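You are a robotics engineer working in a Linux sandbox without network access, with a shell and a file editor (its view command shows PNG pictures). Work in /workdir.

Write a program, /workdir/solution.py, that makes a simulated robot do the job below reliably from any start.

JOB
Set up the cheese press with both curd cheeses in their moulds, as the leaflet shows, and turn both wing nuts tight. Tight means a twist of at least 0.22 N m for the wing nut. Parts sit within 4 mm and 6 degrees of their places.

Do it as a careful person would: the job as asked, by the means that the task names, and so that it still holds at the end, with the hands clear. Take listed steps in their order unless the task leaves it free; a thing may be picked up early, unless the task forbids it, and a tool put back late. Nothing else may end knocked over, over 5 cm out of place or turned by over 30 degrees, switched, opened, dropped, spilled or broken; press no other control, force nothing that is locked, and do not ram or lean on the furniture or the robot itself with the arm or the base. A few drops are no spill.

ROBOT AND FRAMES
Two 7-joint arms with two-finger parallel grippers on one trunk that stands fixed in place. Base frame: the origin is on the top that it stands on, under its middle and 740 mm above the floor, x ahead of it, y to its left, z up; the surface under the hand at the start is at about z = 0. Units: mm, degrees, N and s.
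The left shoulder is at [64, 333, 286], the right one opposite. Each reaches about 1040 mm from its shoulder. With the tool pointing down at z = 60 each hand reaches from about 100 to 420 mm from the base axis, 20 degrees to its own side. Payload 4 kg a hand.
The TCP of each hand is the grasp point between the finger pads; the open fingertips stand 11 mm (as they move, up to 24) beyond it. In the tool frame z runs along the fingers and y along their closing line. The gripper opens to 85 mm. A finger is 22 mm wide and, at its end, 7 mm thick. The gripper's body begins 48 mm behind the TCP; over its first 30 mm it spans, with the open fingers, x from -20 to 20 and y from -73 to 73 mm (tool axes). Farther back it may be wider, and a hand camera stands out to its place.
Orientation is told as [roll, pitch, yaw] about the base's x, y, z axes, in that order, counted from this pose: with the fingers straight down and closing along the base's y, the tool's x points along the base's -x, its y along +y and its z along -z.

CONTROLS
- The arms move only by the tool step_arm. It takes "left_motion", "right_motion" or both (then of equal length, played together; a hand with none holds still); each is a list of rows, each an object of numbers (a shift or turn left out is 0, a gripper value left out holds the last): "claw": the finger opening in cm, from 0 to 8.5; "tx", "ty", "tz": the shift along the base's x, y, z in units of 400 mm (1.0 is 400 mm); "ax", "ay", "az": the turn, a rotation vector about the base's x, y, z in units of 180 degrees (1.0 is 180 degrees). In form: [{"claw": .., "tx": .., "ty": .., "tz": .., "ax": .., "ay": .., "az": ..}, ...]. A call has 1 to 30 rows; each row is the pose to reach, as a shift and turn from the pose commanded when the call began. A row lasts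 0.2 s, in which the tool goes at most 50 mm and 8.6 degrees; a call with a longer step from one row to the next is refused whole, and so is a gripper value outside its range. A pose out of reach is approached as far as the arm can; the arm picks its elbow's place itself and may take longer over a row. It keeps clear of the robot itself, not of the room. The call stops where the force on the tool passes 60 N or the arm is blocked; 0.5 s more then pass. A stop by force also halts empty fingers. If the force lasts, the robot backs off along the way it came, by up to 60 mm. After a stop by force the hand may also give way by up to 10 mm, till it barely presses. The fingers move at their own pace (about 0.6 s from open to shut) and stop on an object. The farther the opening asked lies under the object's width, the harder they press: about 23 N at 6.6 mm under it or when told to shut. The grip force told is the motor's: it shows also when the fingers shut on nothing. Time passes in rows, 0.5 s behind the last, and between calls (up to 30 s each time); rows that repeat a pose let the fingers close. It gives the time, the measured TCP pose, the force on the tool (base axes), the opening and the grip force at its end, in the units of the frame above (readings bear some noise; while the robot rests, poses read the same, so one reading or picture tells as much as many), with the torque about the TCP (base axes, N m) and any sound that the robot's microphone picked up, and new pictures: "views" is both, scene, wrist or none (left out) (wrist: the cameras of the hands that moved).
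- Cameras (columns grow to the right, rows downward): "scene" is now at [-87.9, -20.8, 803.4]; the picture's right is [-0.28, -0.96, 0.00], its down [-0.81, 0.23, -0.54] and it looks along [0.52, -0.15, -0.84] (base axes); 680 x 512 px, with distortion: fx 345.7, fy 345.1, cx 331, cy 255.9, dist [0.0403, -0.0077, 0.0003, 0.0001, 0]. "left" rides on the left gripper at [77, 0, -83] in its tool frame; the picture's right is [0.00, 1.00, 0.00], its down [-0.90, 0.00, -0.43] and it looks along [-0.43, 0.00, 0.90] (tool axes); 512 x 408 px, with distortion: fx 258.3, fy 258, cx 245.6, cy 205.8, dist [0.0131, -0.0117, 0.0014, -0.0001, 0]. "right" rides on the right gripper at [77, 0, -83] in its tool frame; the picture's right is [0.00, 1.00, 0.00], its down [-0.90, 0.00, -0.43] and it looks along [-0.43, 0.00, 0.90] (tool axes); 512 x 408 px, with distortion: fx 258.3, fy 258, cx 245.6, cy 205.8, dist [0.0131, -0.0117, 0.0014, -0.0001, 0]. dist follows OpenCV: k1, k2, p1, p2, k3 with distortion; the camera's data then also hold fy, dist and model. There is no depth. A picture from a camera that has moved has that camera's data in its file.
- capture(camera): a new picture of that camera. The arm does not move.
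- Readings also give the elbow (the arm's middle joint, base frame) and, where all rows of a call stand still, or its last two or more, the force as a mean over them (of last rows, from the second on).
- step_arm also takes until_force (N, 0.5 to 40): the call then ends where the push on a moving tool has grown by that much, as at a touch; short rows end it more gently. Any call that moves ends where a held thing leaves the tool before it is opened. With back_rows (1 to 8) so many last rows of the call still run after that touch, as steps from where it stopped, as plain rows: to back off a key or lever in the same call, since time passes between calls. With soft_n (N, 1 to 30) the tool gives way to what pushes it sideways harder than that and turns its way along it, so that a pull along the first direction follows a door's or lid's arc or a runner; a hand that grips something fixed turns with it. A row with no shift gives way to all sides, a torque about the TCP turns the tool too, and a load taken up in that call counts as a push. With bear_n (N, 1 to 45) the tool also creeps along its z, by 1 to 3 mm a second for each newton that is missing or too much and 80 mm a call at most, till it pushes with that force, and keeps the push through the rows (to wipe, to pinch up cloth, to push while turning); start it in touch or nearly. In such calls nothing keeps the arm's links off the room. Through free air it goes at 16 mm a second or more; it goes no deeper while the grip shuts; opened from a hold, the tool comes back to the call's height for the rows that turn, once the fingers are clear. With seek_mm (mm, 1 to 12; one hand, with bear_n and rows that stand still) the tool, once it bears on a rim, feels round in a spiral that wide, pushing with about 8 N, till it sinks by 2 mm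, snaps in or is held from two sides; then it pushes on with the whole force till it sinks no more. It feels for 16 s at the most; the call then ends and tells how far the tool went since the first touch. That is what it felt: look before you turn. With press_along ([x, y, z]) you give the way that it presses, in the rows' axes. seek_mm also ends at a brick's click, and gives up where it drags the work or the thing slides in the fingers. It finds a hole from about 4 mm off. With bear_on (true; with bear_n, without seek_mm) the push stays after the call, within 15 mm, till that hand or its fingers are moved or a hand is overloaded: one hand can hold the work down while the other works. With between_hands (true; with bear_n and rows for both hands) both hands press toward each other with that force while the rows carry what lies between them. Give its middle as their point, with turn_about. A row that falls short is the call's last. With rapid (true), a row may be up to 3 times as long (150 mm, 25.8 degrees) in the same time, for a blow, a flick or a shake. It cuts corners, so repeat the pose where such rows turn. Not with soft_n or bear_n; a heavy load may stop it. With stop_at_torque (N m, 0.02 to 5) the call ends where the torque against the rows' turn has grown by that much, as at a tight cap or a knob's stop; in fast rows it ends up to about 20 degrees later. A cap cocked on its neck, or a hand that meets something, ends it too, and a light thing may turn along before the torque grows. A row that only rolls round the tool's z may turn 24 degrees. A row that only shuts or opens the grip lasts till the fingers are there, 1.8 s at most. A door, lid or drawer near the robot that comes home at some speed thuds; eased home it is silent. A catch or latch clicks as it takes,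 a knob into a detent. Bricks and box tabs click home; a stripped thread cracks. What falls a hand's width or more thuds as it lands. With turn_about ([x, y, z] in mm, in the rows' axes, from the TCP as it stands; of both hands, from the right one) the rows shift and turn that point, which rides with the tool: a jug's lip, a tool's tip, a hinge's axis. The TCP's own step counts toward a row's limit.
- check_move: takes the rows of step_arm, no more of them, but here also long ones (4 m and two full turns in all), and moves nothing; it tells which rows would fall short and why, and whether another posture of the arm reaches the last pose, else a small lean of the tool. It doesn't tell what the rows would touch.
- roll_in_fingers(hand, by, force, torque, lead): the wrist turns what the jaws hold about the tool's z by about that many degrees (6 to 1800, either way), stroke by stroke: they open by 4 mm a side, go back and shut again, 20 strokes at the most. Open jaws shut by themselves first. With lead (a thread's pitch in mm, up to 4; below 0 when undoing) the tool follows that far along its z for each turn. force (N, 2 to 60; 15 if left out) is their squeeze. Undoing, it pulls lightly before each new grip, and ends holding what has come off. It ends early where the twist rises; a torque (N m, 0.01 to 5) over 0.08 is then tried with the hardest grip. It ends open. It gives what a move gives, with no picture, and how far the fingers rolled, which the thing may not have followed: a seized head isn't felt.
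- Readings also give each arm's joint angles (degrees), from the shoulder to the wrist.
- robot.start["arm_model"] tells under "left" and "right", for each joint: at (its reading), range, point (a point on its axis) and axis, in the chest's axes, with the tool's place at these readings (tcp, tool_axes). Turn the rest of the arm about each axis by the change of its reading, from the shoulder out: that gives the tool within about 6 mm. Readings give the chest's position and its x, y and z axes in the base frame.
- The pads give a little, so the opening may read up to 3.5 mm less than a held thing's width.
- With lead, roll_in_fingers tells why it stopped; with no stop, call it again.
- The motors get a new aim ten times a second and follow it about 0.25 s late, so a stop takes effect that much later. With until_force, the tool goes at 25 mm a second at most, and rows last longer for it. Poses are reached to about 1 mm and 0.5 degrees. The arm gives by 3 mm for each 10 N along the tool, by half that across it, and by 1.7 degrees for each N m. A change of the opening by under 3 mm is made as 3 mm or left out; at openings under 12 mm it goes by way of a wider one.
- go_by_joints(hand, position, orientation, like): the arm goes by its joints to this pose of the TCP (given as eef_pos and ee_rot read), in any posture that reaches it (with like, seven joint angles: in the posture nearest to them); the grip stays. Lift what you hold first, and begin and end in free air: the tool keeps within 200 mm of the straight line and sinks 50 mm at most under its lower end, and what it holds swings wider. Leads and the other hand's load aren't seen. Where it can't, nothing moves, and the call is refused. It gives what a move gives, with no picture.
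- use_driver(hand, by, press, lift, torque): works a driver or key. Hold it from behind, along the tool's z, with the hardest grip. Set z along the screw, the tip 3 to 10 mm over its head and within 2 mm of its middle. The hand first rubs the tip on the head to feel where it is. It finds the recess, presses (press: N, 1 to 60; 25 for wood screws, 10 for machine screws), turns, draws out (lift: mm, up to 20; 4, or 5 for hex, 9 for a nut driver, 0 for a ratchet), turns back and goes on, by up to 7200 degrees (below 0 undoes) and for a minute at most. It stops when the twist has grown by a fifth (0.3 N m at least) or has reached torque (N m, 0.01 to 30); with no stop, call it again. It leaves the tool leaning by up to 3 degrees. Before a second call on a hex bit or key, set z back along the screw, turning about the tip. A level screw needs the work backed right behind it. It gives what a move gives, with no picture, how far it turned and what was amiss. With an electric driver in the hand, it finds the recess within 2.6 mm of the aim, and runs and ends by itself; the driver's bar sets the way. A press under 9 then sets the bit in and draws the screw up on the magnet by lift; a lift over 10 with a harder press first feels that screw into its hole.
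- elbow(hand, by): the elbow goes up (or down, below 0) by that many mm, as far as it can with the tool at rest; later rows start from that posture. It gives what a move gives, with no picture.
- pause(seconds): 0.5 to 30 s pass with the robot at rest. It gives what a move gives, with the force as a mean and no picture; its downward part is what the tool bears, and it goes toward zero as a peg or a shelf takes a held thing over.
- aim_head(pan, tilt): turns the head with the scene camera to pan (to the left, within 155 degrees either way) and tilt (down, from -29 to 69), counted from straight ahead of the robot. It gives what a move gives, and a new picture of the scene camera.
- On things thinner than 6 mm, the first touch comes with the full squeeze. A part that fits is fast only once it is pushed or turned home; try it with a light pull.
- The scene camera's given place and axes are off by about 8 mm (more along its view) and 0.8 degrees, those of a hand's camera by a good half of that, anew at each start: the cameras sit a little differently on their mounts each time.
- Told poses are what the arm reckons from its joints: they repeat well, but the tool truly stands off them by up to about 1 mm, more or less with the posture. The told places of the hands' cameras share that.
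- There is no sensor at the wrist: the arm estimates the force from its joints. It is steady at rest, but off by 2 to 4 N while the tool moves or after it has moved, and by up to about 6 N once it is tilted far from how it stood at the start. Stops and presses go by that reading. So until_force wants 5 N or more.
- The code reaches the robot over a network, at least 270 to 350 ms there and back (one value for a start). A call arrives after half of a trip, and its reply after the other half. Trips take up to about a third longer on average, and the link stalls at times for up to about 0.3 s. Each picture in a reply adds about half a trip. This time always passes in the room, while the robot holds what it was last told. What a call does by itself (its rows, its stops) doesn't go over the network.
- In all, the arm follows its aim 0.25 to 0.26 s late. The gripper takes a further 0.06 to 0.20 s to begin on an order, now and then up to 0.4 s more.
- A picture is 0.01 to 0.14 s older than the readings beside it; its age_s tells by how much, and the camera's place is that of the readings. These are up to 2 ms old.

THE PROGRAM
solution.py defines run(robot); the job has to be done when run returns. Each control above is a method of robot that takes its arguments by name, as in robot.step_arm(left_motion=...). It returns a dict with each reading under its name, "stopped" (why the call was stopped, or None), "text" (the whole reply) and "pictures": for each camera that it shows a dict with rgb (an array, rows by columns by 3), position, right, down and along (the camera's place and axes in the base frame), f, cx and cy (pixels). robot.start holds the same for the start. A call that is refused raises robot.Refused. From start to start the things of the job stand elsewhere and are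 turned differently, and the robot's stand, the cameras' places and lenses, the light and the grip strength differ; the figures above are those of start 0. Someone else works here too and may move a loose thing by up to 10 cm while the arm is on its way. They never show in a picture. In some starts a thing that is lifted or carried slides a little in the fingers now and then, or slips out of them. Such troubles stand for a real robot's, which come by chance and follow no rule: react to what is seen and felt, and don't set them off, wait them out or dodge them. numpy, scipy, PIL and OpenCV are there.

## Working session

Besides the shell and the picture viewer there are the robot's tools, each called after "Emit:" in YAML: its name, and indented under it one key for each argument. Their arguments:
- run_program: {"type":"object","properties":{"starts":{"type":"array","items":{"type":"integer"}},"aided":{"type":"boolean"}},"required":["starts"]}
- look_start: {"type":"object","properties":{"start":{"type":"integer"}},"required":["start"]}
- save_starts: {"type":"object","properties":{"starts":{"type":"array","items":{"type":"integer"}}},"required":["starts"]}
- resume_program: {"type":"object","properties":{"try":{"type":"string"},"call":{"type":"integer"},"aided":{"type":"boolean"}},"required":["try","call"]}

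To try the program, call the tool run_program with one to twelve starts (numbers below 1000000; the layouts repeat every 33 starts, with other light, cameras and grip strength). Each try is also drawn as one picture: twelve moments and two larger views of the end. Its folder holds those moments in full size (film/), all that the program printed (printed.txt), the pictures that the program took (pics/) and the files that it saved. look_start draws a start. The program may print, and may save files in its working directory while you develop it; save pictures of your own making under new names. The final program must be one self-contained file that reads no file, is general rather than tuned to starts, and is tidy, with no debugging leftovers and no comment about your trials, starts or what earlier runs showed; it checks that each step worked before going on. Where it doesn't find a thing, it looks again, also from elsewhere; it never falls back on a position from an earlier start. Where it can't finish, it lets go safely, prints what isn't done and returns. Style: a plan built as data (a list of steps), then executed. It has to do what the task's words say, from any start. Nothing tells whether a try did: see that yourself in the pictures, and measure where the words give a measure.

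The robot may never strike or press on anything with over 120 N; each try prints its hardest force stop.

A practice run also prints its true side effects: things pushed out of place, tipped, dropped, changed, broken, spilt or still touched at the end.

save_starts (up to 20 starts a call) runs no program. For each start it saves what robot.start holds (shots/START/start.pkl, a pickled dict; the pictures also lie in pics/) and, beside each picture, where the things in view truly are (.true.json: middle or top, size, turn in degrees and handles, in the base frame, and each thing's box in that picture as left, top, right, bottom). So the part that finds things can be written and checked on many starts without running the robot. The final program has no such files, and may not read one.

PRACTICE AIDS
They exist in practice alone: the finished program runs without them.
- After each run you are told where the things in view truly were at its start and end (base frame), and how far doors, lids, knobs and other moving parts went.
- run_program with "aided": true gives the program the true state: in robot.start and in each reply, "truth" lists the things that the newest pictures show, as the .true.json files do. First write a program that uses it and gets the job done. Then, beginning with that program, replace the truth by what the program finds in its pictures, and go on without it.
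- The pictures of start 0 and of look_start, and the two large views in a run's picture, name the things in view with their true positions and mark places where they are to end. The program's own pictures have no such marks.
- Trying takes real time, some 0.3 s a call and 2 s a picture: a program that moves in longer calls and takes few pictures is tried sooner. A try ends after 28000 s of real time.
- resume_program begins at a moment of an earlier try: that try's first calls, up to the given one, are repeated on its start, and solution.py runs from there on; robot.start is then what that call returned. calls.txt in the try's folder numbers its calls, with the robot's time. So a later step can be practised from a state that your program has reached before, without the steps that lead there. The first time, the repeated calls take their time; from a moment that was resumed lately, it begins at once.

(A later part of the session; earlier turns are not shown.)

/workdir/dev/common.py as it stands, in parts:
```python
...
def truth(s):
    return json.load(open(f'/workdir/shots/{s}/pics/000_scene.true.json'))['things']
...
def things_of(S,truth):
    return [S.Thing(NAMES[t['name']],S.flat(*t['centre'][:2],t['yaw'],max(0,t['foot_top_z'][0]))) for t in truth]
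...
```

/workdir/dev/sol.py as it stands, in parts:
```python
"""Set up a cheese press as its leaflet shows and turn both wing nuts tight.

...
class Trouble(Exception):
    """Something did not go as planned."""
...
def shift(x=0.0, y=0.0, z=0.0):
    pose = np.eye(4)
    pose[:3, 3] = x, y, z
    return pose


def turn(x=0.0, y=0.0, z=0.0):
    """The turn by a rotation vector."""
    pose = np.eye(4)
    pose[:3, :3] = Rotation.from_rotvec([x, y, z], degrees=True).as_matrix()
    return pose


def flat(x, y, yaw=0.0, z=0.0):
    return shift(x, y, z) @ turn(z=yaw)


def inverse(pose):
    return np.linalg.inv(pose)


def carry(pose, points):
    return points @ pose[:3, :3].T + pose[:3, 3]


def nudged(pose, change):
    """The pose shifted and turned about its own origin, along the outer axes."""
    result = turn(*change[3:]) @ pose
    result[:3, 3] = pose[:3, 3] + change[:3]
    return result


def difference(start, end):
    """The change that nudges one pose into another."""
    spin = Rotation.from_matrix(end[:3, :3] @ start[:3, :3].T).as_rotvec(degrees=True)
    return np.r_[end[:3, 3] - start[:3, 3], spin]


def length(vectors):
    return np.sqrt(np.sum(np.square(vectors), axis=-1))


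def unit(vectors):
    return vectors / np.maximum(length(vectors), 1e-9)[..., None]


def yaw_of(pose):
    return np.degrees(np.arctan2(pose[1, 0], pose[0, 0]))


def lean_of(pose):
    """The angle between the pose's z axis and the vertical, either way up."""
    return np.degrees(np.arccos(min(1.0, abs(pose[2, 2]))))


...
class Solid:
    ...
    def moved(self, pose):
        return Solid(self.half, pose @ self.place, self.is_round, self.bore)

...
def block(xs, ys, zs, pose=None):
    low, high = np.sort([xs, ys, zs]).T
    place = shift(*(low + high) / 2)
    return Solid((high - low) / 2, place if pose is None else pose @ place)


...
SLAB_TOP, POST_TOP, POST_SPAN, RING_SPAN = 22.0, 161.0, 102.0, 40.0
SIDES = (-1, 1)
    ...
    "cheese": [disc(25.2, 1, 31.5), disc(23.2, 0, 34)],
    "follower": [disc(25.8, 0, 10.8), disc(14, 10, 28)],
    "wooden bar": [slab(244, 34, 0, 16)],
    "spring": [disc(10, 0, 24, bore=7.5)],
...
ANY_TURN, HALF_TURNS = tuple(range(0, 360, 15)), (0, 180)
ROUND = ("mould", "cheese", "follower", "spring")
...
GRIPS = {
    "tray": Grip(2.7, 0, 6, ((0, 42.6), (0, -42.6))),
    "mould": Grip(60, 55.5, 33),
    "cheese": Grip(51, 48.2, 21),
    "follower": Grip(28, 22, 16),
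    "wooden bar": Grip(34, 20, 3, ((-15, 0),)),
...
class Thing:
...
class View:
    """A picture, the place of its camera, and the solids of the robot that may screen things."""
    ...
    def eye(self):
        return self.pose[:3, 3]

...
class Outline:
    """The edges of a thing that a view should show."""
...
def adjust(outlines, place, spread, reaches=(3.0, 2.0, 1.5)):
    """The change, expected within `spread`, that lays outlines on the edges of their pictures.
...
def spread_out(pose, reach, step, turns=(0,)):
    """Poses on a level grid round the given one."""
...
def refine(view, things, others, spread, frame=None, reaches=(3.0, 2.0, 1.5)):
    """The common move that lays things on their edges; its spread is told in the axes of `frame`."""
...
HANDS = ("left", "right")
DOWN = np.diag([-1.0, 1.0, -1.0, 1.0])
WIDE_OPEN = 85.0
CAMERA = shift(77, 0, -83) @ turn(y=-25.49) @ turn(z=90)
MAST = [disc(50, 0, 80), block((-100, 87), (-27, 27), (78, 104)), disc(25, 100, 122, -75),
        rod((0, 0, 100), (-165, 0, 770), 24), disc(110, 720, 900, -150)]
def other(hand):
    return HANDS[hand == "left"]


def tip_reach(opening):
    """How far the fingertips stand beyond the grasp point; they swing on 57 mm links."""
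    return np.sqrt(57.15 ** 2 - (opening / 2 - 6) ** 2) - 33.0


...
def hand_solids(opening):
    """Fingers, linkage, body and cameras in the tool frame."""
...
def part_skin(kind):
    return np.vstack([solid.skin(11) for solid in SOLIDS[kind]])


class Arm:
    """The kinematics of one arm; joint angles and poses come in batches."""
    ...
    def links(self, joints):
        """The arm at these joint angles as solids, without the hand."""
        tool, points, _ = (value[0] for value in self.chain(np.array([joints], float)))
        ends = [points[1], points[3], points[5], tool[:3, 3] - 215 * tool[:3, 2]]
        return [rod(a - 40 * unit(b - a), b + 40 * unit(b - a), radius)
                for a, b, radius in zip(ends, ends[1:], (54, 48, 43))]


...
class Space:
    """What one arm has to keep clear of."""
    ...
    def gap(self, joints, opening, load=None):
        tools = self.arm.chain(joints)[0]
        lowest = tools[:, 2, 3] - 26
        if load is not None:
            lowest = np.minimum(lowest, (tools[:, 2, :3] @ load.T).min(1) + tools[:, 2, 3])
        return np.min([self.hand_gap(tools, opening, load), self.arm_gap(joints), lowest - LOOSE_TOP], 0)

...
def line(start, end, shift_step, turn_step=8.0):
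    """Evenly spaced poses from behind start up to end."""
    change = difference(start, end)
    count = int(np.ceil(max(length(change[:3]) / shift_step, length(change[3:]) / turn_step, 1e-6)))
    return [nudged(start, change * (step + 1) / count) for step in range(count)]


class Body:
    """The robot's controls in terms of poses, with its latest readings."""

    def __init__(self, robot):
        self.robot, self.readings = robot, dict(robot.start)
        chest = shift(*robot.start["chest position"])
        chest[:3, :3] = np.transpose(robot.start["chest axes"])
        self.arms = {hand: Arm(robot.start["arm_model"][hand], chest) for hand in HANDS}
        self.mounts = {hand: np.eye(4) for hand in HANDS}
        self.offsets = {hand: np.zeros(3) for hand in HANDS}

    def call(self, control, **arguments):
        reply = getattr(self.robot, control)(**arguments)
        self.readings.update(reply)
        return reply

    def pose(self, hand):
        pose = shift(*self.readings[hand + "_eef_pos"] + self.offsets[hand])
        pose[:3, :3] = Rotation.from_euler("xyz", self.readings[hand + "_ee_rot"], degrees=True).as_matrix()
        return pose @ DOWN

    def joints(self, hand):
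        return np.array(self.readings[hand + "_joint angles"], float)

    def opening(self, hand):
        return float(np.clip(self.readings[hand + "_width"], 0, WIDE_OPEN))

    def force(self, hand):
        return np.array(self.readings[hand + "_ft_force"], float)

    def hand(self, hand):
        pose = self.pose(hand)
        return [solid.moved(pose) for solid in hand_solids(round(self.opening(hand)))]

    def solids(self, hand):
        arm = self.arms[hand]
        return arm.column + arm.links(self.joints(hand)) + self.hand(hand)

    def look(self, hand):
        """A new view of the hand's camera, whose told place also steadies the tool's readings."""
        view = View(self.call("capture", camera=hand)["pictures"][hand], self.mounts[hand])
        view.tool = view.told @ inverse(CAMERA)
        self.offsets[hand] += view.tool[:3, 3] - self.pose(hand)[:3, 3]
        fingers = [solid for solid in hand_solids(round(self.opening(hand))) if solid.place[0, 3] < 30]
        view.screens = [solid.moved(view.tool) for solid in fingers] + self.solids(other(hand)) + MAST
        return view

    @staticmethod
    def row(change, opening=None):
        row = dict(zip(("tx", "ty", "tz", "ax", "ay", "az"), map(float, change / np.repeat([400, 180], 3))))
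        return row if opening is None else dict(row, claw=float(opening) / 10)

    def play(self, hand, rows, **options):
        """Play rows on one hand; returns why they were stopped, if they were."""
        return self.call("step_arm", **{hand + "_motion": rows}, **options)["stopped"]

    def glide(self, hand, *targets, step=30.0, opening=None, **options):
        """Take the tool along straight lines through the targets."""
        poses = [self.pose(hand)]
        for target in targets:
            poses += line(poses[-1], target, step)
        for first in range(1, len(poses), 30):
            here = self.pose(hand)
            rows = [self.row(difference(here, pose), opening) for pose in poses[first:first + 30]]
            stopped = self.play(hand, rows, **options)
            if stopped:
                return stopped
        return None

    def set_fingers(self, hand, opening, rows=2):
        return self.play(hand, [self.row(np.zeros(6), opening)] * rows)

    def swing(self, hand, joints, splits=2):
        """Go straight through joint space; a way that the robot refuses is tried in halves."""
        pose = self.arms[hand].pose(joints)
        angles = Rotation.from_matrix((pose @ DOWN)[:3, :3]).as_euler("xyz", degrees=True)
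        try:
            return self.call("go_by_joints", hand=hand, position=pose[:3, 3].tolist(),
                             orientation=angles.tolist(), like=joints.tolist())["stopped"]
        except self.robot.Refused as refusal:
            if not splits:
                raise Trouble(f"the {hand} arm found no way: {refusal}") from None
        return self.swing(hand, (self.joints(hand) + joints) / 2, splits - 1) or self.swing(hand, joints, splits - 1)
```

```bash
cd /workdir; python3 - <<'E'
p='/workdir/src/e_motion.py'; s=open(p).read()
i=s.index('class Body:')
s=s[:i]+'''class Body:
    """The robot's controls in terms of poses, with its latest readings.

    The told place of a hand's camera is steadier than the tool's reading and lies a little
    off it; poses are kept in the camera's reckoning, in which things are measured.
    """

    def __init__(self, robot):
        self.robot, self.readings = robot, dict(robot.start)
        chest = shift(*robot.start["chest position"])
        chest[:3, :3] = np.transpose(robot.start["chest axes"])
        self.arms = {hand: Arm(robot.start["arm_model"][hand], chest) for hand in HANDS}
        self.mounts = {hand: np.eye(4) for hand in HANDS}
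        self.offsets = {hand: np.zeros((0, 3)) for hand in HANDS}
        self.commanded = {hand: self.reading(hand) for hand in HANDS}

    def call(self, control, **arguments):
        reply = getattr(self.robot, control)(**arguments)
        self.readings.update(reply)
        return reply

    def reading(self, hand):
        pose = shift(*self.readings[hand + "_eef_pos"])
        pose[:3, :3] = Rotation.from_euler("xyz", self.readings[hand + "_ee_rot"], degrees=True).as_matrix()
        return pose @ DOWN

    def offset(self, hand):
        recent = self.offsets[hand][-8:]
        return shift(*recent.sum(0) / max(len(recent), 1))

    def pose(self, hand):
        return self.offset(hand) @ self.reading(hand)

    def aim(self, hand):
        return self.offset(hand) @ self.commanded[hand]

    def joints(self, hand):
        return np.array(self.readings[hand + "_joint angles"], float)

    def opening(self, hand):
        return float(np.clip(self.readings[hand + "_width"], 0, WIDE_OPEN))

    def squeeze(self, hand):
        return self.readings[hand + "_grasp_force"]

    def force(self, hand):
        return np.array(self.readings[hand + "_ft_force"], float)

    def solids(self, hand, joints=None):
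        arm, joints = self.arms[hand], self.joints(hand) if joints is None else joints
        pose = arm.pose(joints)
        return arm.column + arm.links(joints) + [solid.moved(pose) for solid in hand_solids(round(self.opening(hand)))]

    def look(self, hand):
        view = View(self.call("capture", camera=hand)["pictures"][hand], self.mounts[hand])
        view.tool = view.told @ inverse(CAMERA)
        self.offsets[hand] = np.vstack([self.offsets[hand], (view.tool - self.reading(hand))[:3, 3]])
        fingers = [solid for solid in hand_solids(round(self.opening(hand))) if solid.place[0, 3] < 30]
        view.screens = [solid.moved(view.tool) for solid in fingers] + self.solids(other(hand)) + MAST
        trace("look", hand, difference(self.aim(hand), view.tool), self.offsets[hand][-1])
        return view

    def play(self, hand, poses, openings=None, **options):
        """One call through the poses; returns why it was stopped, if it was."""
        start, scale = self.aim(hand), np.repeat([400, 180], 3)
        rows = [dict(zip(("tx", "ty", "tz", "ax", "ay", "az"), (difference(start, pose) / scale).tolist()))
                for pose in poses]
        for row, opening in zip(rows, openings or ()):
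            row["claw"] = float(opening) / 10
        stopped = self.call("step_arm", **{hand + "_motion": rows}, **options)["stopped"]
        reached = poses[-1]
        if "bear_n" in options:
            reached = self.pose(hand)
        elif stopped:
            passed = [start] + [pose for a, b in zip([start, *poses], poses) for pose in line(a, b, 0.2, 0.3)]
            reached = min(passed, key=lambda pose: length(difference(pose, self.pose(hand))))
        self.commanded[hand] = inverse(self.offset(hand)) @ reached
        return stopped

    def glide(self, hand, *targets, step=30.0, opening=None, **options):
        """Take the tool along straight lines through the targets, by `step` a row on each."""
        poses = [self.aim(hand)]
        for target, stride in zip(targets, np.broadcast_to(step, len(targets))):
            poses += line(poses[-1], target, stride)
        for first in range(1, len(poses), 30):
            stopped = self.play(hand, poses[first:first + 30], None if opening is None else [opening], **options)
            if stopped:
                return stopped
        return None

    def set_fingers(self, hand, opening):
        self.play(hand, [self.aim(hand)] * 3, [opening])

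    def swing(self, hand, joints, splits=2):
        """Go straight through joint space; a way that the robot refuses is tried in halves."""
        pose = self.arms[hand].pose(joints)
        angles = Rotation.from_matrix((pose @ DOWN)[:3, :3]).as_euler("xyz", degrees=True)
        try:
            stopped = self.call("go_by_joints", hand=hand, position=pose[:3, 3].tolist(),
                                orientation=angles.tolist(), like=joints.tolist())["stopped"]
        except self.robot.Refused as refusal:
            if not splits:
                raise Trouble(f"the {hand} arm found no way: {refusal}") from None
            halfway = (self.joints(hand) + joints) / 2
            return self.swing(hand, halfway, splits - 1) or self.swing(hand, joints, splits - 1)
        self.commanded[hand] = self.reading(hand) if stopped else pose
        return stopped
'''
open(p,'w').write(s)
E
cat > src/g_job.py <<'E'


# ------------------------------------------------------------------ the job

@dataclass(frozen=True)
class Seat:
    """Where a kind of part belongs in the press."""
    host: str           # the part that guides it there
    span: float         # its distance from the middle of the press
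    height: float       # of its foot over the table
    entry: float        # the height at which its foot meets the guide
    look: tuple         # from where it is lined up: aside of the seat and over the entry


SEATS = {
    "tray": Seat("base", 0, SLAB_TOP, 34, (0, 55)),
    "mould": Seat("tray", RING_SPAN, 25, 40, (0, 45)),
    "cheese": Seat("mould", RING_SPAN, 25, 73, (0, 45)),
    "follower": Seat("mould", RING_SPAN, 59, 73, (0, 45)),
    "wooden bar": Seat("base", 0, 87, POST_TOP, (28, 12)),
    "spring": Seat("base", POST_SPAN, 103, POST_TOP, (20, 12)),
    "red bar": Seat("base", 0, 127, POST_TOP, (25, 12)),
    "wing nut": Seat("base", POST_SPAN, POST_TOP, POST_TOP, (18, 12)),
}
PITCHES = (0, 15, 30, 45)


def grasps(kind, pitch):
    """Tool poses in a part's frame; a pitched hand leans away from its camera."""
    grip, lean = GRIPS[kind], np.radians(pitch)
    inward = 5 - 11 * np.cos(lean) if pitch else 0
    tool = shift(inward, 0, grip.tips + 11 * np.sin(lean)) @ turn(y=pitch) @ DOWN @ shift(z=-tip_reach(grip.width))
    return [shift(*spot) @ tool for spot in grip.spots]


def turns_of(kind):
    return [turn(z=angle) for angle in (ANY_TURN if kind in ROUND else HALF_TURNS)]


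@dataclass
class Transfer:
    """A way to take a part to its goal."""
    cost: float
    hand: str
    grasp: np.ndarray
    lane: Lane


class Job:
    def __init__(self, robot):
        self.body = Body(robot)
        self.loose, self.press, self.walls = [], {}, []
        self.rests, self.calibrated, self.hand, self.held = {}, set(), None, None

    # -------------------------------------------------------------- what is known

    @property
    def base(self):
        return self.press["base", 0]

    def things(self, *without):
        return [thing for thing in (*self.press.values(), *self.loose) if thing not in (self.held, *without)]

    def space(self, hand, *without, rested=False):
        """The room of one arm, with the other arm as it stands or at rest."""
        idle = other(hand)
        return Space(self.body.arms[hand], [solid for thing in self.things(*without) for solid in thing.solids]
                     + self.walls, MAST + self.body.solids(idle, self.rests[idle] if rested else None))

    def host(self, kind, side):
        return self.press.get((SEATS[kind].host, side)) or self.press[SEATS[kind].host, 0]

    def seat(self, kind, side):
        seat, host = SEATS[kind], self.host(kind, side)
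        pose = host.pose if host.kind == "mould" else host.pose @ shift(side * seat.span)
        return flat(*pose[:2, 3], yaw_of(pose), seat.height)

    # -------------------------------------------------------------- going about

    def travel(self, hand, joints, load=None):
        body = self.body
        route = self.space(hand).route(body.joints(hand), joints, body.opening(hand), load)
        if route is None:
            raise Trouble(f"the {hand} arm has no clear way")
        for posture in route:
            stopped = body.swing(hand, posture)
            if stopped:
                raise Trouble(f"the {hand} arm was stopped: {stopped}")

    def choose_rests(self):
        """For each arm a folded posture, turned outward as far as the wall allows."""
        for hand, side in zip(HANDS, (1, -1)):
            arm = self.body.arms[hand]
            joints = np.array([(side * swing, -5, 0, 100, 0, 85, roll) for swing in (85, 100, 70, 120, 140, 160, 50)
                               for roll in (0,)], float)
            gaps = Space(arm, self.walls, MAST).gap(joints, WIDE_OPEN)
            self.rests[hand] = joints[np.argmax(gaps)]

    def rest(self, hand):
        if np.abs(self.body.joints(hand) - self.rests[hand])[:6].max() > 10:
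            self.travel(hand, np.r_[self.rests[hand][:6], self.body.joints(hand)[6]])

    def use(self, hand):
        """Make this the working hand."""
        self.rest(other(hand))
        self.hand = hand
        if hand not in self.calibrated:
            self.calibrate(hand)

    # -------------------------------------------------------------- measuring

    def calibrate(self, hand):
        """Find how the hand's camera truly sits, from views of the base all round."""
        body, views, seen = self.body, [], []
        sense = -1 if body.joints(hand)[6] > 0 else 1
        for roll, distance, aside in ((-135, 290, 30), (-45, 350, -30), (45, 290, 30), (135, 350, -30)):
            middle = shift(*self.base.pose[:3, 3] + (0, 0, 60))
            for lean in (0, 15, 30, 45):
                toward = self.body.arms[hand].shoulder - middle[:3, 3]
                axis = unit(np.cross((0, 0, 1), toward))
                tools = np.array([middle @ turn(*lean * axis) @ turn(z=yaw) @ shift(-20, aside, distance - 125) @ DOWN
                                  for yaw in range(0, 360, 10)])
                lanes = [lane for lane in self.space(hand).lanes(tools[:, None], WIDE_OPEN, body.joints(hand), 20)
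                         if abs(lane.joints[6] - sense * roll) < 20]
                if lanes:
                    self.travel(hand, lanes[0].joints)
                    views.append(body.look(hand))
                    pose = self.base.pose
                    outline = Outline(views[-1], self.base)
                    poses = spread_out(pose, 14, 2, (-2, 0, 2))
                    found = Thing("base", poses[outline.match(poses).argmax()])
                    found.pose = refine(views[-1], [found], [], (5, 5, 10, 1, 1, 1), reaches=(8, 6, 4, 3, 2)) @ found.pose
                    seen.append(found.pose)
                    break
        body.mounts[hand], self.base.pose, fit = find_mount(views, seen)
        trace("calibrated", hand, difference(np.eye(4), body.mounts[hand]), fit)
        self.calibrated.add(hand)

    def sight(self, view, thing, reach=12):
        """Measure a loose thing afresh; tells whether it is about where it was thought to be."""
        others = self.things(thing)
        turns = (0,) if thing.kind in ROUND else (-20, -10, 0, 10, 20) if thing.kind == "wing nut" else (-3, -1.5, 0, 1.5, 3)
        starts = [thing.pose]
        if thing.kind == "cheese":
            x, y = thing.pose[:2, 3]
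            starts += [flat(x, y), flat(x, y, z=10)] + [flat(x, y, yaw, 7) @ turn(y=17) for yaw in range(0, 360, 45)]
        best, match = None, 0
        for start in starts:
            found = Thing(thing.kind, start)
            poses = spread_out(start, reach, max(reach / 10, 1), turns)
            found.pose = poses[Outline(view, found, others).match(poses).argmax()]
            spread = (3, 3, 3, 6, 6, 0.01) if thing.kind == "cheese" else (3, 3, 0.3, 0.01, 0.01, 0.01 if thing.kind in ROUND else 3)
            found.pose = refine(view, [found], others, spread) @ found.pose
            score = Outline(view, found, others).match(found.pose)
            if score > match:
                best, match = found.pose, score
        trace("sight", thing.kind, match, best is not None and difference(thing.pose, best))
        if match > 0.25:
            thing.pose = best
        return match > 0.25

    def sight_press(self, view, host=None):
        """Measure the press as a whole, then the part that is to guide the next one."""
        parts, near = list(self.press.values()), [*self.loose]
        outline = Outline(view, self.base, self.things(self.base))
        poses = spread_out(self.base.pose, 4, 1)
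        move = poses[outline.match(poses).argmax()] @ inverse(self.base.pose)
        for part in parts:
            part.pose = move @ part.pose
        move = refine(view, parts, near, (2, 2, 0.5, 0.02, 0.02, 1))
        for part in parts:
            part.pose = move @ part.pose
        trace("press", Outline(view, self.base, parts[1:] + near).match(self.base.pose), self.base.pose[:3, 3], yaw_of(self.base.pose))
        if host is not None and host is not self.base:
            near += [part for part in parts if part is not host]
            move = refine(view, [host], near, (1, 1, 0.1, 0.01, 0.01, 0.5))
            trace("host", host.kind, difference(host.pose, move @ host.pose))
            host.pose = move @ host.pose

    def sight_held(self, view, grasp):
        """The tool's pose in the frame of the part that it holds."""
        part = self.held
        part.pose = view.tool @ inverse(grasp)
        pinch = view.tool @ shift(z=tip_reach(GRIPS[part.kind].width) - 6)
        poses = np.array([pinch @ shift(x, 0, z) @ turn(y=pitch) @ inverse(pinch) @ part.pose
                          for x in range(-6, 7) for z in (-2, 0, 2, 4, 6) for pitch in (-6, -3, 0, 3, 6)])
        matches = Outline(view, part).match(poses)
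        matches -= 0.004 * length(poses[:, :3, 3] - part.pose[:3, 3])
        part.pose = poses[matches.argmax()]
        part.pose = refine(view, [part], [], (2, 1, 1.5, 1, 3, 0.01 if part.kind in ROUND else 1), pinch) @ part.pose
        found = inverse(part.pose) @ view.tool
        trace("held", part.kind, Outline(view, part).match(part.pose), difference(inverse(grasp), inverse(found)))
        return found

    # -------------------------------------------------------------- planning a transfer

    def pick_lanes(self, hand, part, grasp):
        """Ways down to a part: the pose to look from, one just over it, and the grasp."""
        tools = [part.pose @ spin @ grasp for spin in turns_of(part.kind)]
        ways = np.array([(shift(z=25) @ tool @ shift(z=55 / tool[2, 2]), shift(z=25) @ tool, tool) for tool in tools])
        return self.space(hand, part, rested=True).lanes(ways, GRIPS[part.kind].width + 18, self.body.joints(hand))

    def seat_lanes(self, hand, kind, side, grasp):
        """Ways down to a seat: the pose to look from, the entry, and the lowest pose."""
        seat, pose, ways = SEATS[kind], self.seat(kind, side), []
        for angle in ANY_TURN if side else HALF_TURNS:
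            tool = pose @ turn(z=angle) @ grasp
            entry = shift(z=seat.entry - seat.height) @ tool
            lowest = entry @ shift(z=20) if kind == "cheese" else tool
            ways += [(shift(z=seat.look[1]) @ entry @ shift(y=way * seat.look[0]), entry, lowest)
                     for way in (SIDES if seat.look[0] else (0,))]
        inner = [thing for (name, place), thing in self.press.items() if place == side and side]
        space = self.space(hand, *inner, rested=True)
        return space.lanes(np.array(ways), GRIPS[kind].width + 10, self.body.joints(hand))

    def transfer(self, part, side):
        options = []
        for pitch in PITCHES[:1] if part.kind == "wing nut" else PITCHES:
            for hand in HANDS:
                for grasp in grasps(part.kind, pitch):
                    picks = self.pick_lanes(hand, part, grasp)
                    seats = picks and self.seat_lanes(hand, part.kind, side, grasp)
                    if seats:
                        cost = picks[0].cost + seats[0].cost + pitch / 15 + 0.4 * (hand != self.hand)
                        options.append(Transfer(cost, hand, grasp, picks[0]))
            if options and min(option.cost for option in options) < 3 + pitch / 15:
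                break
        return min(options, key=lambda option: option.cost, default=None)

    # -------------------------------------------------------------- picking and placing

    def pick(self, part, plan):
        body, hand, grip = self.body, plan.hand, GRIPS[part.kind]
        self.use(hand)
        self.travel(hand, plan.lane.joints)
        tool = plan.lane.tools[-1]
        part.pose = tool @ inverse(plan.grasp)
        for reach, height in ((12, 25), (3, 0)):
            if not self.sight(body.look(hand), part, reach):
                raise Trouble(f"the {part.kind} is not where it was")
            goal = part.pose @ plan.grasp
            if height:
                body.glide(hand, shift(z=height) @ goal, step=15, opening=grip.width + 18)
        stopped = body.glide(hand, shift(z=20) @ goal, goal, step=4, until_force=8)
        trace("down", stopped, difference(goal, body.pose(hand)))
        grasp = inverse(part.pose) @ body.pose(hand)
        grasp[1, 3] = plan.grasp[1, 3]
        before = body.force(hand)
        body.set_fingers(hand, grip.asked)
        trace("closed", body.opening(hand), body.squeeze(hand), body.force(hand) - before)
        self.held = part
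        grasp = self.sight_held(body.look(hand), grasp)
        body.glide(hand, shift(z=25) @ goal, shift(z=25) @ goal @ shift(z=55 / goal[2, 2]), step=(8, 20))
        trace("lifted", body.opening(hand), body.squeeze(hand), body.force(hand) - before)
        return grasp

    def place(self, side, grasp):
        body, hand, part = self.body, self.hand, self.held
        kind, seat, grip = part.kind, SEATS[part.kind], GRIPS[part.kind]
        lane = self.seat_lanes(hand, kind, side, grasp)[0]
        spin = inverse(self.seat(kind, side)) @ lane.tools[1] @ inverse(grasp)
        spin = turn(z=yaw_of(spin))
        self.travel(hand, lane.joints, carry(inverse(grasp), part_skin(kind)))
        view = body.look(hand)
        trace("carried", body.opening(hand), body.squeeze(hand))
        grasp = self.sight_held(view, grasp)
        self.sight_press(view, self.host(kind, side))
        goal = self.seat(kind, side) @ spin @ grasp
        entry = shift(z=seat.entry - seat.height) @ goal
        body.glide(hand, shift(z=8) @ entry, step=12)
        view = body.look(hand)
        self.sight_held(view, grasp)
        before = body.force(hand)
        if kind == "cheese":
            goal = shift(z=2 - grip.tips) @ entry
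            stopped = body.glide(hand, goal, step=1.5, until_force=7)
        elif kind == "wing nut":
            stopped = body.glide(hand, shift(z=-6) @ goal, step=1.2, until_force=7)
        else:
            stopped = body.glide(hand, shift(z=-5) @ entry, shift(z=4) @ goal, shift(z=-4) @ goal, step=(1.2, 5, 1.2), until_force=7)
        trace("inserted", kind, stopped and stopped[:20], difference(goal, body.pose(hand)), body.force(hand) - before)
        if kind == "wing nut":
            raise Trouble("nut on the post")
        if body.pose(hand)[2, 3] - goal[2, 3] > 3:
            raise Trouble(f"the {kind} jams")
        body.set_fingers(hand, grip.width + 10)
        self.held = None
        self.loose.remove(part)
        part.pose = self.seat(kind, side)
        self.press[kind, side] = part
        body.glide(hand, shift(z=10) @ entry, lane.tools[0], step=(10, 25))
        body.set_fingers(hand, WIDE_OPEN)
        view = body.look(hand)
        move = refine(view, [part], self.things(part), (2, 2, 1, 0.5, 0.5, 0.01 if kind in ROUND else 1), reaches=(5, 3, 2))
        trace("seated", kind, Outline(view, part, self.things(part)).match(move @ part.pose), difference(part.pose, move @ part.pose))
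        part.pose = flat(*(move @ part.pose)[:2, 3], yaw_of(move @ part.pose), seat.height)

    def put(self, kind, side):
        plans = [(plan.cost, index, part, plan) for index, part in enumerate(self.loose) if part.kind == kind
                 for plan in [self.transfer(part, side)] if plan]
        if not plans:
            raise Trouble(f"no hand can take the {kind} to the press")
        _, _, part, plan = min(plans)
        trace("PUT", kind, side, plan.hand, plan.cost, lean_of(plan.grasp))
        self.place(side, self.pick(part, plan))


PLAN = [("tray", 0), ("mould", -1), ("mould", 1), ("cheese", -1), ("cheese", 1), ("follower", -1), ("follower", 1),
        ("wooden bar", 0), ("spring", -1), ("spring", 1), ("red bar", 0), ("wing nut", -1)]
E
cat >> src/c_vision.py <<'E'


def find_mount(views, seen):
    """How a camera sits off its told place, from the poses of the base as several views gave them.

    Returns that, the base's true pose, and how well each view then shows it.
    """
    start = flat(*seen[-1][:2, 3], yaw_of(seen[-1]))
    marks = np.array(list(product((-100, 100), (-50, 50), (20, 100))), float)

    def place(change):
        mount, base = nudged(np.eye(4), change[:6]), nudged(start, np.r_[change[6:8], 0, 0, 0, change[8]])
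        return [(view.told @ mount, base) for view in views]

    def misses(change):
        return np.concatenate([(carry(inverse(camera) @ base, marks) - carry(inverse(view.pose) @ pose, marks)).ravel()
                               for (camera, base), view, pose in zip(place(change), views, seen)] + [0.1 * change[:6]])

    change = least_squares(misses, np.zeros(9), loss="soft_l1").x
    for _ in range(3):
        for view, (camera, base) in zip(views, place(change)):
            view.pose = camera
        outlines = [Outline(view, Thing("base", base)) for view in views]
        change = change + adjust(outlines, lambda more: place(change + more), (5, 5, 5, 1, 1, 0.1, 5, 5, 2))
    base = place(change)[0][1]
    return nudged(np.eye(4), change[:6]), base, [outline.match(base) for outline in outlines]
E
cat > dev/shim.py <<'E'


import pickle,time as _time,traceback
np.set_printoptions(precision=2,suppress=True,linewidth=200)
JOB=None
def trace(*a):
    print(f"{JOB.body.readings['time']:.0f}" if JOB else '',*[f'{x:.2f}' if isinstance(x,(float,np.floating)) else np.array(x) if isinstance(x,list) else x for x in a],flush=True)
NAMES={'cheese press base':'base','whey tray':'tray','wooden press bar':'wooden bar','red top bar':'red bar','cheese mould':'mould','curd cheese':'cheese','wooden follower':'follower','press spring':'spring','wing nut':'wing nut','curd board':'board','cheese press leaflet':'leaflet'}
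def true_things(truth):
    return [Thing(NAMES[t['name']],flat(*t['centre'][:2],t['yaw'],max(0,t['foot_top_z'][0]))) for t in truth]
LOG=[]
_look=Body.look
def look(self,hand):
    v=_look(self,hand); p=dict(self.readings['pictures'][hand]); p['rgb']=cv2.imencode('.png',p['rgb'])[1]
    LOG.append(dict(hand=hand,pic=p,truth=self.readings.get('truth'),mount=self.mounts[hand],held=JOB.held and JOB.held.kind,things=[(t.kind,t.pose) for t in JOB.things()],readings={k:x for k,x in self.readings.items() if k not in('pictures','text','truth','arm_model')}))
    trace('picture',len(LOG)-1)
    return v
Body.look=look
def from_truth(job,truth):
    T=true_things(truth); job.press={('base',0):[t for t in T if t.kind=='base'][0]}; job.loose=[t for t in T if t.kind!='base']
    leaf=[t for t in T if t.kind=='leaflet'][0]; job.walls=[block((-1000,1000),(120,300),(0,900),leaf.pose)]; job.choose_rests()
E
cat > dev/r1.py <<'E'
def run(robot):
    global JOB
    JOB=job=Job(robot); from_truth(job,robot.start['truth'])
    try:
        for kind,side in PLAN: job.put(kind,side)
    except Exception: traceback.print_exc(file=__import__('sys').stdout)
    pickle.dump(LOG,open('log.pkl','wb'))
    pickle.dump(dict(mounts=job.body.mounts,press={k:t.pose for k,t in job.press.items()},loose=[(t.kind,t.pose) for t in job.loose],hand=job.hand,commanded=job.body.commanded,offsets=job.body.offsets),open('state.pkl','wb'))
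E
cat > dev/load.py <<'E'
import glob,os,re
def source(): return ''.join(open(f).read() for f in sorted(glob.glob('/workdir/src/[a-y]_*.py')))
def load(quiet=True):
    open('/workdir/dev/sol.py','w').write(source()+'\n\ndef trace(*a): '+('pass' if quiet else 'print(*a)')+'\n')
    import sol; return sol
def build(*names):
    open('/workdir/solution.py','w').write(source()+''.join(open('/workdir/dev/'+n+'.py').read() for n in ('shim',*names)))
if __name__=='__main__':
    import sys; build(*sys.argv[1:])
E
cat > dev/plan.py <<'E'
# dry planning on the saved starts
from common import *; from load import load; S=load(); from sol import *
import sys,time,types
def mkjob(s):
    job=Job(types.SimpleNamespace(start=start(s))); T=things_of(S,truth(s))
    job.press={('base',0):[t for t in T if t.kind=='base'][0]}; job.loose=[t for t in T if t.kind!='base']
    leaf=[t for t in T if t.kind=='leaflet'][0]; job.walls=[block((-1000,1000),(120,300),(0,900),leaf.pose)]; job.choose_rests()
    return job
if __name__=='__main__':
  for s in map(int,sys.argv[1:]) if sys.argv[1:] else range(33):
    job=mkjob(s); out=[]; t0=time.time()
    for kind,side in PLAN+[('wing nut',1)]:
        plans=[(p.cost,i,t,p) for i,t in enumerate(job.loose) if t.kind==kind for p in [job.transfer(t,side)] if p]
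        c=[t for t in job.loose if t.kind==kind]
        if plans: _,_,t,p=min(plans); out.append(f'{kind[:3]}:{p.hand[0]}{lean_of(p.grasp):.0f}/{p.cost:.1f}'); job.hand=p.hand
        elif c: t=c[0]; out.append(kind[:3].upper()+'!!!')
        else: t=Thing(kind,None); job.loose.append(t); out.append('?')
        job.loose.remove(t); t.pose=job.seat(kind,side); job.press[kind,side]=t
    print(s,[int(job.rests[h][0]) for h in HANDS],' '.join(out),f'{time.time()-t0:.0f}s',flush=True)
E
cd dev; python3 - <<'E'
from plan import *
j=mkjob(0)
for h in HANDS: print(j.rests[h], j.body.arms[h].pose(j.rests[h]).round(2), j.body.arms[h].signs)
E
python3 plan.py
```

```text
[ 85.  -5.   0. 100.   0.  85.   0.] [[ 9.000e-02 -1.000e+00  0.000e+00  8.262e+01]
 [-1.000e+00 -9.000e-02  0.000e+00  5.440e+01]
 [ 0.000e+00 -0.000e+00 -1.000e+00  3.680e+02]
 [ 0.000e+00  0.000e+00  0.000e+00  1.000e+00]] [-1.  1.  1.  1.  1.  1.  1.]
[-85.  -5.   0. 100.   0.  85.   0.] [[ 9.0000e-02 -1.0000e+00  0.0000e+00  8.5420e+01]
 [-1.0000e+00 -9.0000e-02 -0.0000e+00 -6.0547e+02]
 [ 0.0000e+00 -0.0000e+00 -1.0000e+00  3.6798e+02]
 [ 0.0000e+00  0.0000e+00  0.0000e+00  1.0000e+00]] [ 1.  1. -1.  1. -1.  1. -1.]
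0 [85, -85] tra:l0/3.0 mou:l0/1.6 mou:l0/1.9 che:r0/2.7 che:r15/3.8 fol:l0/1.5 fol:l0/1.0 woo:r0/3.7 spr:r0/2.6 spr:r30/5.4 red:r0/2.1 win:r0/2.1 win:l0/5.0 6s
1 [85, -85] tra:l0/3.3 mou:l0/1.2 mou:r15/3.1 che:r0/1.5 che:r0/1.8 fol:r0/1.7 fol:l0/2.0 woo:l0/2.0 spr:r0/2.9 spr:r0/2.7 red:r0/1.1 win:l0/2.2 win:l0/1.8 7s
2 [85, -85] tra:l0/3.8 mou:r0/1.6 mou:l0/3.1 che:l0/1.6 che:r15/2.5 fol:l15/3.7 fol:l30/3.9 woo:l0/4.3 spr:l0/3.2 spr:l45/6.2 red:l0/1.6 win:l0/2.2 win:l0/4.1 11s
3 [85, -85] tra:r0/3.4 mou:l0/2.4 mou:l15/2.8 che:l0/1.4 che:l0/2.0 fol:l0/1.3 fol:l0/1.8 woo:l0/3.3 spr:r0/3.0 spr:l30/5.7 red:l0/1.4 win:l0/2.0 win:l0/2.9 11s
4 [85, -85] tra:r0/3.7 mou:l0/1.5 mou:l0/1.2 che:l0/1.6 che:r0/2.0 fol:r0/1.9 fol:r15/2.8 woo:r0/5.3 spr:r0/2.7 ? red:r0/1.4 win:l0/2.3 win:r0/3.5 4s
5 [85, -85] tra:l0/3.4 mou:l0/1.6 mou:l0/1.9 che:l0/1.6 che:l0/2.0 fol:l0/1.4 fol:l0/1.7 woo:l0/2.9 spr:l0/2.5 spr:r30/5.4 red:r0/1.6 win:r0/2.9 WIN!!! 11s
6 [85, -85] tra:r15/4.8 mou:l0/1.5 mou:l0/1.3 che:l15/2.8 che:r15/3.2 fol:l0/1.7 fol:l0/1.4 woo:r0/2.5 spr:l0/3.0 spr:l30/4.8 red:r0/1.8 win:r0/2.1 win:l0/3.7 10s
7 [85, -85] tra:l0/3.4 mou:l0/1.4 mou:l30/3.7 che:l0/1.5 che:l0/1.9 fol:l0/1.3 fol:l0/1.2 woo:l0/3.7 spr:l0/2.7 spr:r30/5.3 red:l0/2.5 win:l0/2.4 WIN!!! 10s
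8 [85, -85] tra:r0/3.6 mou:r0/1.2 mou:l0/1.6 che:r0/1.6 che:r0/1.5 fol:l0/1.4 fol:l0/1.0 woo:r0/4.9 spr:r0/2.6 spr:l15/3.7 red:r0/1.7 win:r0/1.8 win:r0/2.3 5s
9 [85, -85] tra:l0/3.8 mou:l0/1.3 mou:l0/1.3 che:r0/2.8 ? fol:r0/2.6 fol:l30/5.4 woo:r0/5.8 spr:l30/5.1 spr:l45/5.1 red:r0/2.1 win:l0/2.3 win:l0/1.9 11s
10 [85, -85] tra:l0/3.9 mou:l0/1.2 mou:l0/1.3 che:l0/1.2 che:r0/2.8 fol:l0/1.7 fol:l30/4.6 woo:r0/6.5 spr:r0/2.8 ? red:r0/3.1 win:l0/2.0 WIN!!! 8s
11 [85, -120] tra:l0/3.8 mou:l0/1.6 mou:r15/3.4 che:l0/2.1 che:l0/2.4 fol:l0/1.4 fol:l0/2.7 WOO!!! spr:l0/2.9 spr:r30/5.0 red:l0/2.5 win:l0/1.9 win:l0/2.4 11s
12 [85, -85] tra:l0/4.0 mou:l0/1.2 mou:l0/1.4 che:r0/2.1 che:r0/1.9 fol:l0/1.5 fol:l0/1.1 woo:r0/4.3 spr:l0/2.9 spr:l15/3.9 red:r0/1.8 win:r0/2.3 win:l0/3.5 7s
13 [85, -85] tra:l0/3.3 mou:l0/1.1 mou:l15/3.1 che:r0/1.9 che:r0/1.4 fol:r0/1.8 fol:r30/4.3 woo:r0/3.0 spr:r0/2.5 spr:r0/2.6 red:r15/2.4 win:r0/2.3 WIN!!! 8s
14 [85, -85] tra:l15/5.2 mou:l0/1.3 mou:l15/4.6 che:l0/2.0 che:r0/1.8 fol:l15/3.0 fol:l30/4.3 woo:r0/2.9 spr:r0/3.4 spr:r0/3.2 red:r30/4.7 win:l0/2.3 win:r0/2.8 12s
15 [85, -85] tra:l0/3.2 mou:l0/1.2 mou:l0/2.3 che:l0/1.4 che:r0/2.1 fol:l0/1.4 fol:l0/1.3 woo:r0/4.3 spr:r0/2.6 spr:r0/3.1 red:r0/1.4 win:r0/2.1 win:r0/2.4 5s
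16 [85, -85] tra:l0/3.6 mou:r0/2.5 mou:r30/4.1 che:l0/1.9 che:r15/2.9 fol:r0/1.1 fol:r0/1.9 WOO!!! spr:r0/2.4 spr:r0/2.5 red:l45/6.8 win:r0/2.7 win:l0/2.5 6s
17 [85, -85] tra:l0/3.3 mou:l0/1.2 mou:l0/2.4 che:r0/2.9 che:l15/2.8 fol:l0/1.1 fol:l0/1.9 woo:r0/2.3 spr:l0/2.6 spr:r0/3.5 red:r0/2.0 win:r0/2.8 win:r0/3.3 6s
18 [85, -85] tra:l0/3.2 mou:l0/1.3 mou:r0/2.0 che:r0/1.3 che:r0/1.5 fol:l0/1.5 fol:r15/2.8 woo:r0/2.3 spr:r0/3.0 spr:r0/3.4 red:r0/1.1 win:l0/2.8 win:l0/3.0 7s
19 [85, -85] tra:l0/3.2 mou:l0/1.3 mou:r15/3.6 che:l0/1.6 che:l30/3.0 fol:l0/1.2 fol:l0/2.3 woo:l15/3.2 spr:l0/2.2 spr:l0/2.3 red:r0/2.0 win:r0/2.2 WIN!!! 8s
20 [85, -85] tra:l0/3.3 mou:l0/1.1 mou:l0/1.1 che:r0/2.3 che:r15/3.4 fol:l0/1.3 fol:l0/1.1 woo:r0/2.9 spr:r0/3.2 spr:r0/2.5 red:r0/1.3 win:l0/2.2 win:r0/3.7 6s
21 [85, -85] tra:r0/3.7 mou:r0/1.5 mou:l0/1.6 che:r0/1.9 che:r0/2.0 fol:r0/1.4 fol:l0/1.3 woo:l15/2.9 spr:r0/3.0 spr:r0/3.1 red:r0/1.2 win:l0/2.4 win:l0/2.0 6s
22 [85, -85] tra:l0/3.6 mou:l0/1.2 mou:l0/1.3 che:l0/1.2 ? fol:l0/1.2 fol:l0/1.4 woo:r0/3.7 spr:r15/4.2 ? red:r0/1.3 win:r0/3.7 win:r0/7.3 4s
23 [85, -85] tra:l0/3.4 mou:l0/1.4 mou:l0/1.3 che:l0/1.7 che:l0/2.5 fol:l0/1.0 fol:l15/2.5 woo:l0/3.2 spr:l15/4.2 spr:l45/8.0 red:l0/1.1 win:l0/2.6 WIN!!! 7s
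24 [85, -85] tra:l0/4.5 mou:l0/1.7 mou:l0/2.8 che:l0/1.9 che:l15/2.8 fol:l0/1.5 fol:l15/2.6 woo:l0/2.9 spr:l0/2.8 spr:l30/5.1 red:l0/1.9 WIN!!! WIN!!! 8s
25 [85, -85] tra:l0/3.7 mou:l0/1.3 mou:l0/1.4 che:r0/1.9 che:r0/2.7 fol:r0/1.2 fol:r0/2.7 woo:r0/1.8 spr:r0/2.4 spr:r0/2.9 red:r15/4.4 win:r0/4.1 WIN!!! 5s
26 [85, -100] tra:l0/3.7 mou:l0/1.9 mou:l15/2.9 che:r0/1.5 che:l0/2.0 fol:l0/1.8 fol:l0/2.0 woo:l0/2.0 spr:l0/2.9 spr:r0/3.4 red:l0/1.6 win:l0/2.2 win:l0/2.3 8s
27 [85, -85] tra:l0/3.2 mou:l0/1.2 mou:l15/3.2 che:l0/1.5 che:l15/3.0 fol:l0/1.0 fol:r0/2.8 woo:r0/2.4 spr:r15/3.6 spr:r0/2.7 red:r0/1.5 win:l0/2.6 win:l0/2.3 8s
28 [85, -85] tra:l0/3.3 mou:l0/1.1 mou:l0/1.2 che:l0/1.1 che:r0/1.9 fol:l0/1.3 fol:r0/2.2 woo:l15/4.4 spr:l0/2.3 spr:r0/3.1 red:r0/1.2 win:l0/2.1 win:l0/1.7 6s
29 [85, -120] tra:l0/3.8 mou:l0/2.1 mou:l0/2.6 che:l0/2.0 che:l0/1.7 fol:l0/1.9 fol:l15/2.5 woo:l0/2.2 spr:l0/4.1 spr:l0/3.4 red:l15/3.2 win:l0/2.6 win:l0/2.0 14s
30 [85, -85] tra:l0/3.2 mou:l0/1.3 mou:l0/1.7 che:l0/1.5 che:l15/2.7 fol:l15/3.0 fol:r15/4.5 woo:r0/5.8 spr:r15/3.6 spr:r15/4.7 red:r0/1.4 win:l0/2.7 win:r0/2.7 12s
31 [85, -100] tra:l0/3.1 mou:l0/1.5 mou:l0/2.3 che:l0/2.0 che:l15/3.2 fol:l0/1.5 fol:l0/1.9 woo:l0/2.2 spr:l0/2.7 spr:l0/3.3 red:l0/1.2 win:l0/2.0 win:r0/2.5 8s
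32 [85, -85] tra:r15/5.3 mou:r0/1.6 mou:l0/1.6 che:l0/1.3 che:l0/1.3 fol:l0/1.2 fol:l0/2.7 woo:r0/2.6 spr:l15/4.2 spr:l15/4.1 red:r0/1.6 win:r0/1.9 win:r0/2.5 8s
```

```bash
cd /workdir; python3 - <<'E'
p='/workdir/src/g_job.py'; s=open(p).read()
s=s.replace('''            joints = np.array([(side * swing, -5, 0, 100, 0, 85, roll) for swing in (85, 100, 70, 120, 140, 160, 50)
                               for roll in (0,)], float)
''','''            joints = arm.signs * [(side * swing, -5, 0, 100, 0, 85, 0) for swing in (85, 100, 70, 120, 140, 160, 50)]
''')
open(p,'w').write(s)
E
cd dev; python3 plan.py 12 21 27 16; python3 load.py r1
```

```text
12 [-85, -85] tra:l0/4.0 mou:l0/1.2 mou:l0/1.4 che:r0/2.1 che:r0/1.9 fol:l0/1.5 fol:l0/1.1 woo:r0/4.3 spr:l0/2.9 spr:l15/3.9 red:r0/1.8 win:r0/2.1 win:l0/3.5 6s
21 [-85, -85] tra:r0/3.4 mou:r0/1.5 mou:l0/1.6 che:r0/1.9 che:r0/2.0 fol:r0/1.4 fol:l0/1.3 woo:l15/2.9 spr:r0/3.0 spr:r0/3.1 red:r0/1.2 win:l0/2.4 win:l0/2.0 6s
27 [-85, -85] tra:l0/3.2 mou:l0/1.2 mou:r0/2.3 che:l0/1.9 che:l15/3.0 fol:l0/1.0 fol:r0/2.1 woo:r0/2.4 spr:r0/3.0 spr:r0/2.7 red:r0/1.5 win:r0/2.5 win:l0/2.5 6s
16 [-160, -85] tra:r0/3.4 mou:r0/1.4 mou:r0/1.8 che:l0/1.9 che:r15/2.9 fol:r0/1.1 fol:r0/1.1 WOO!!! spr:r0/2.4 spr:r0/2.5 red:l45/6.8 win:r0/2.3 win:l0/2.5 4s
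```

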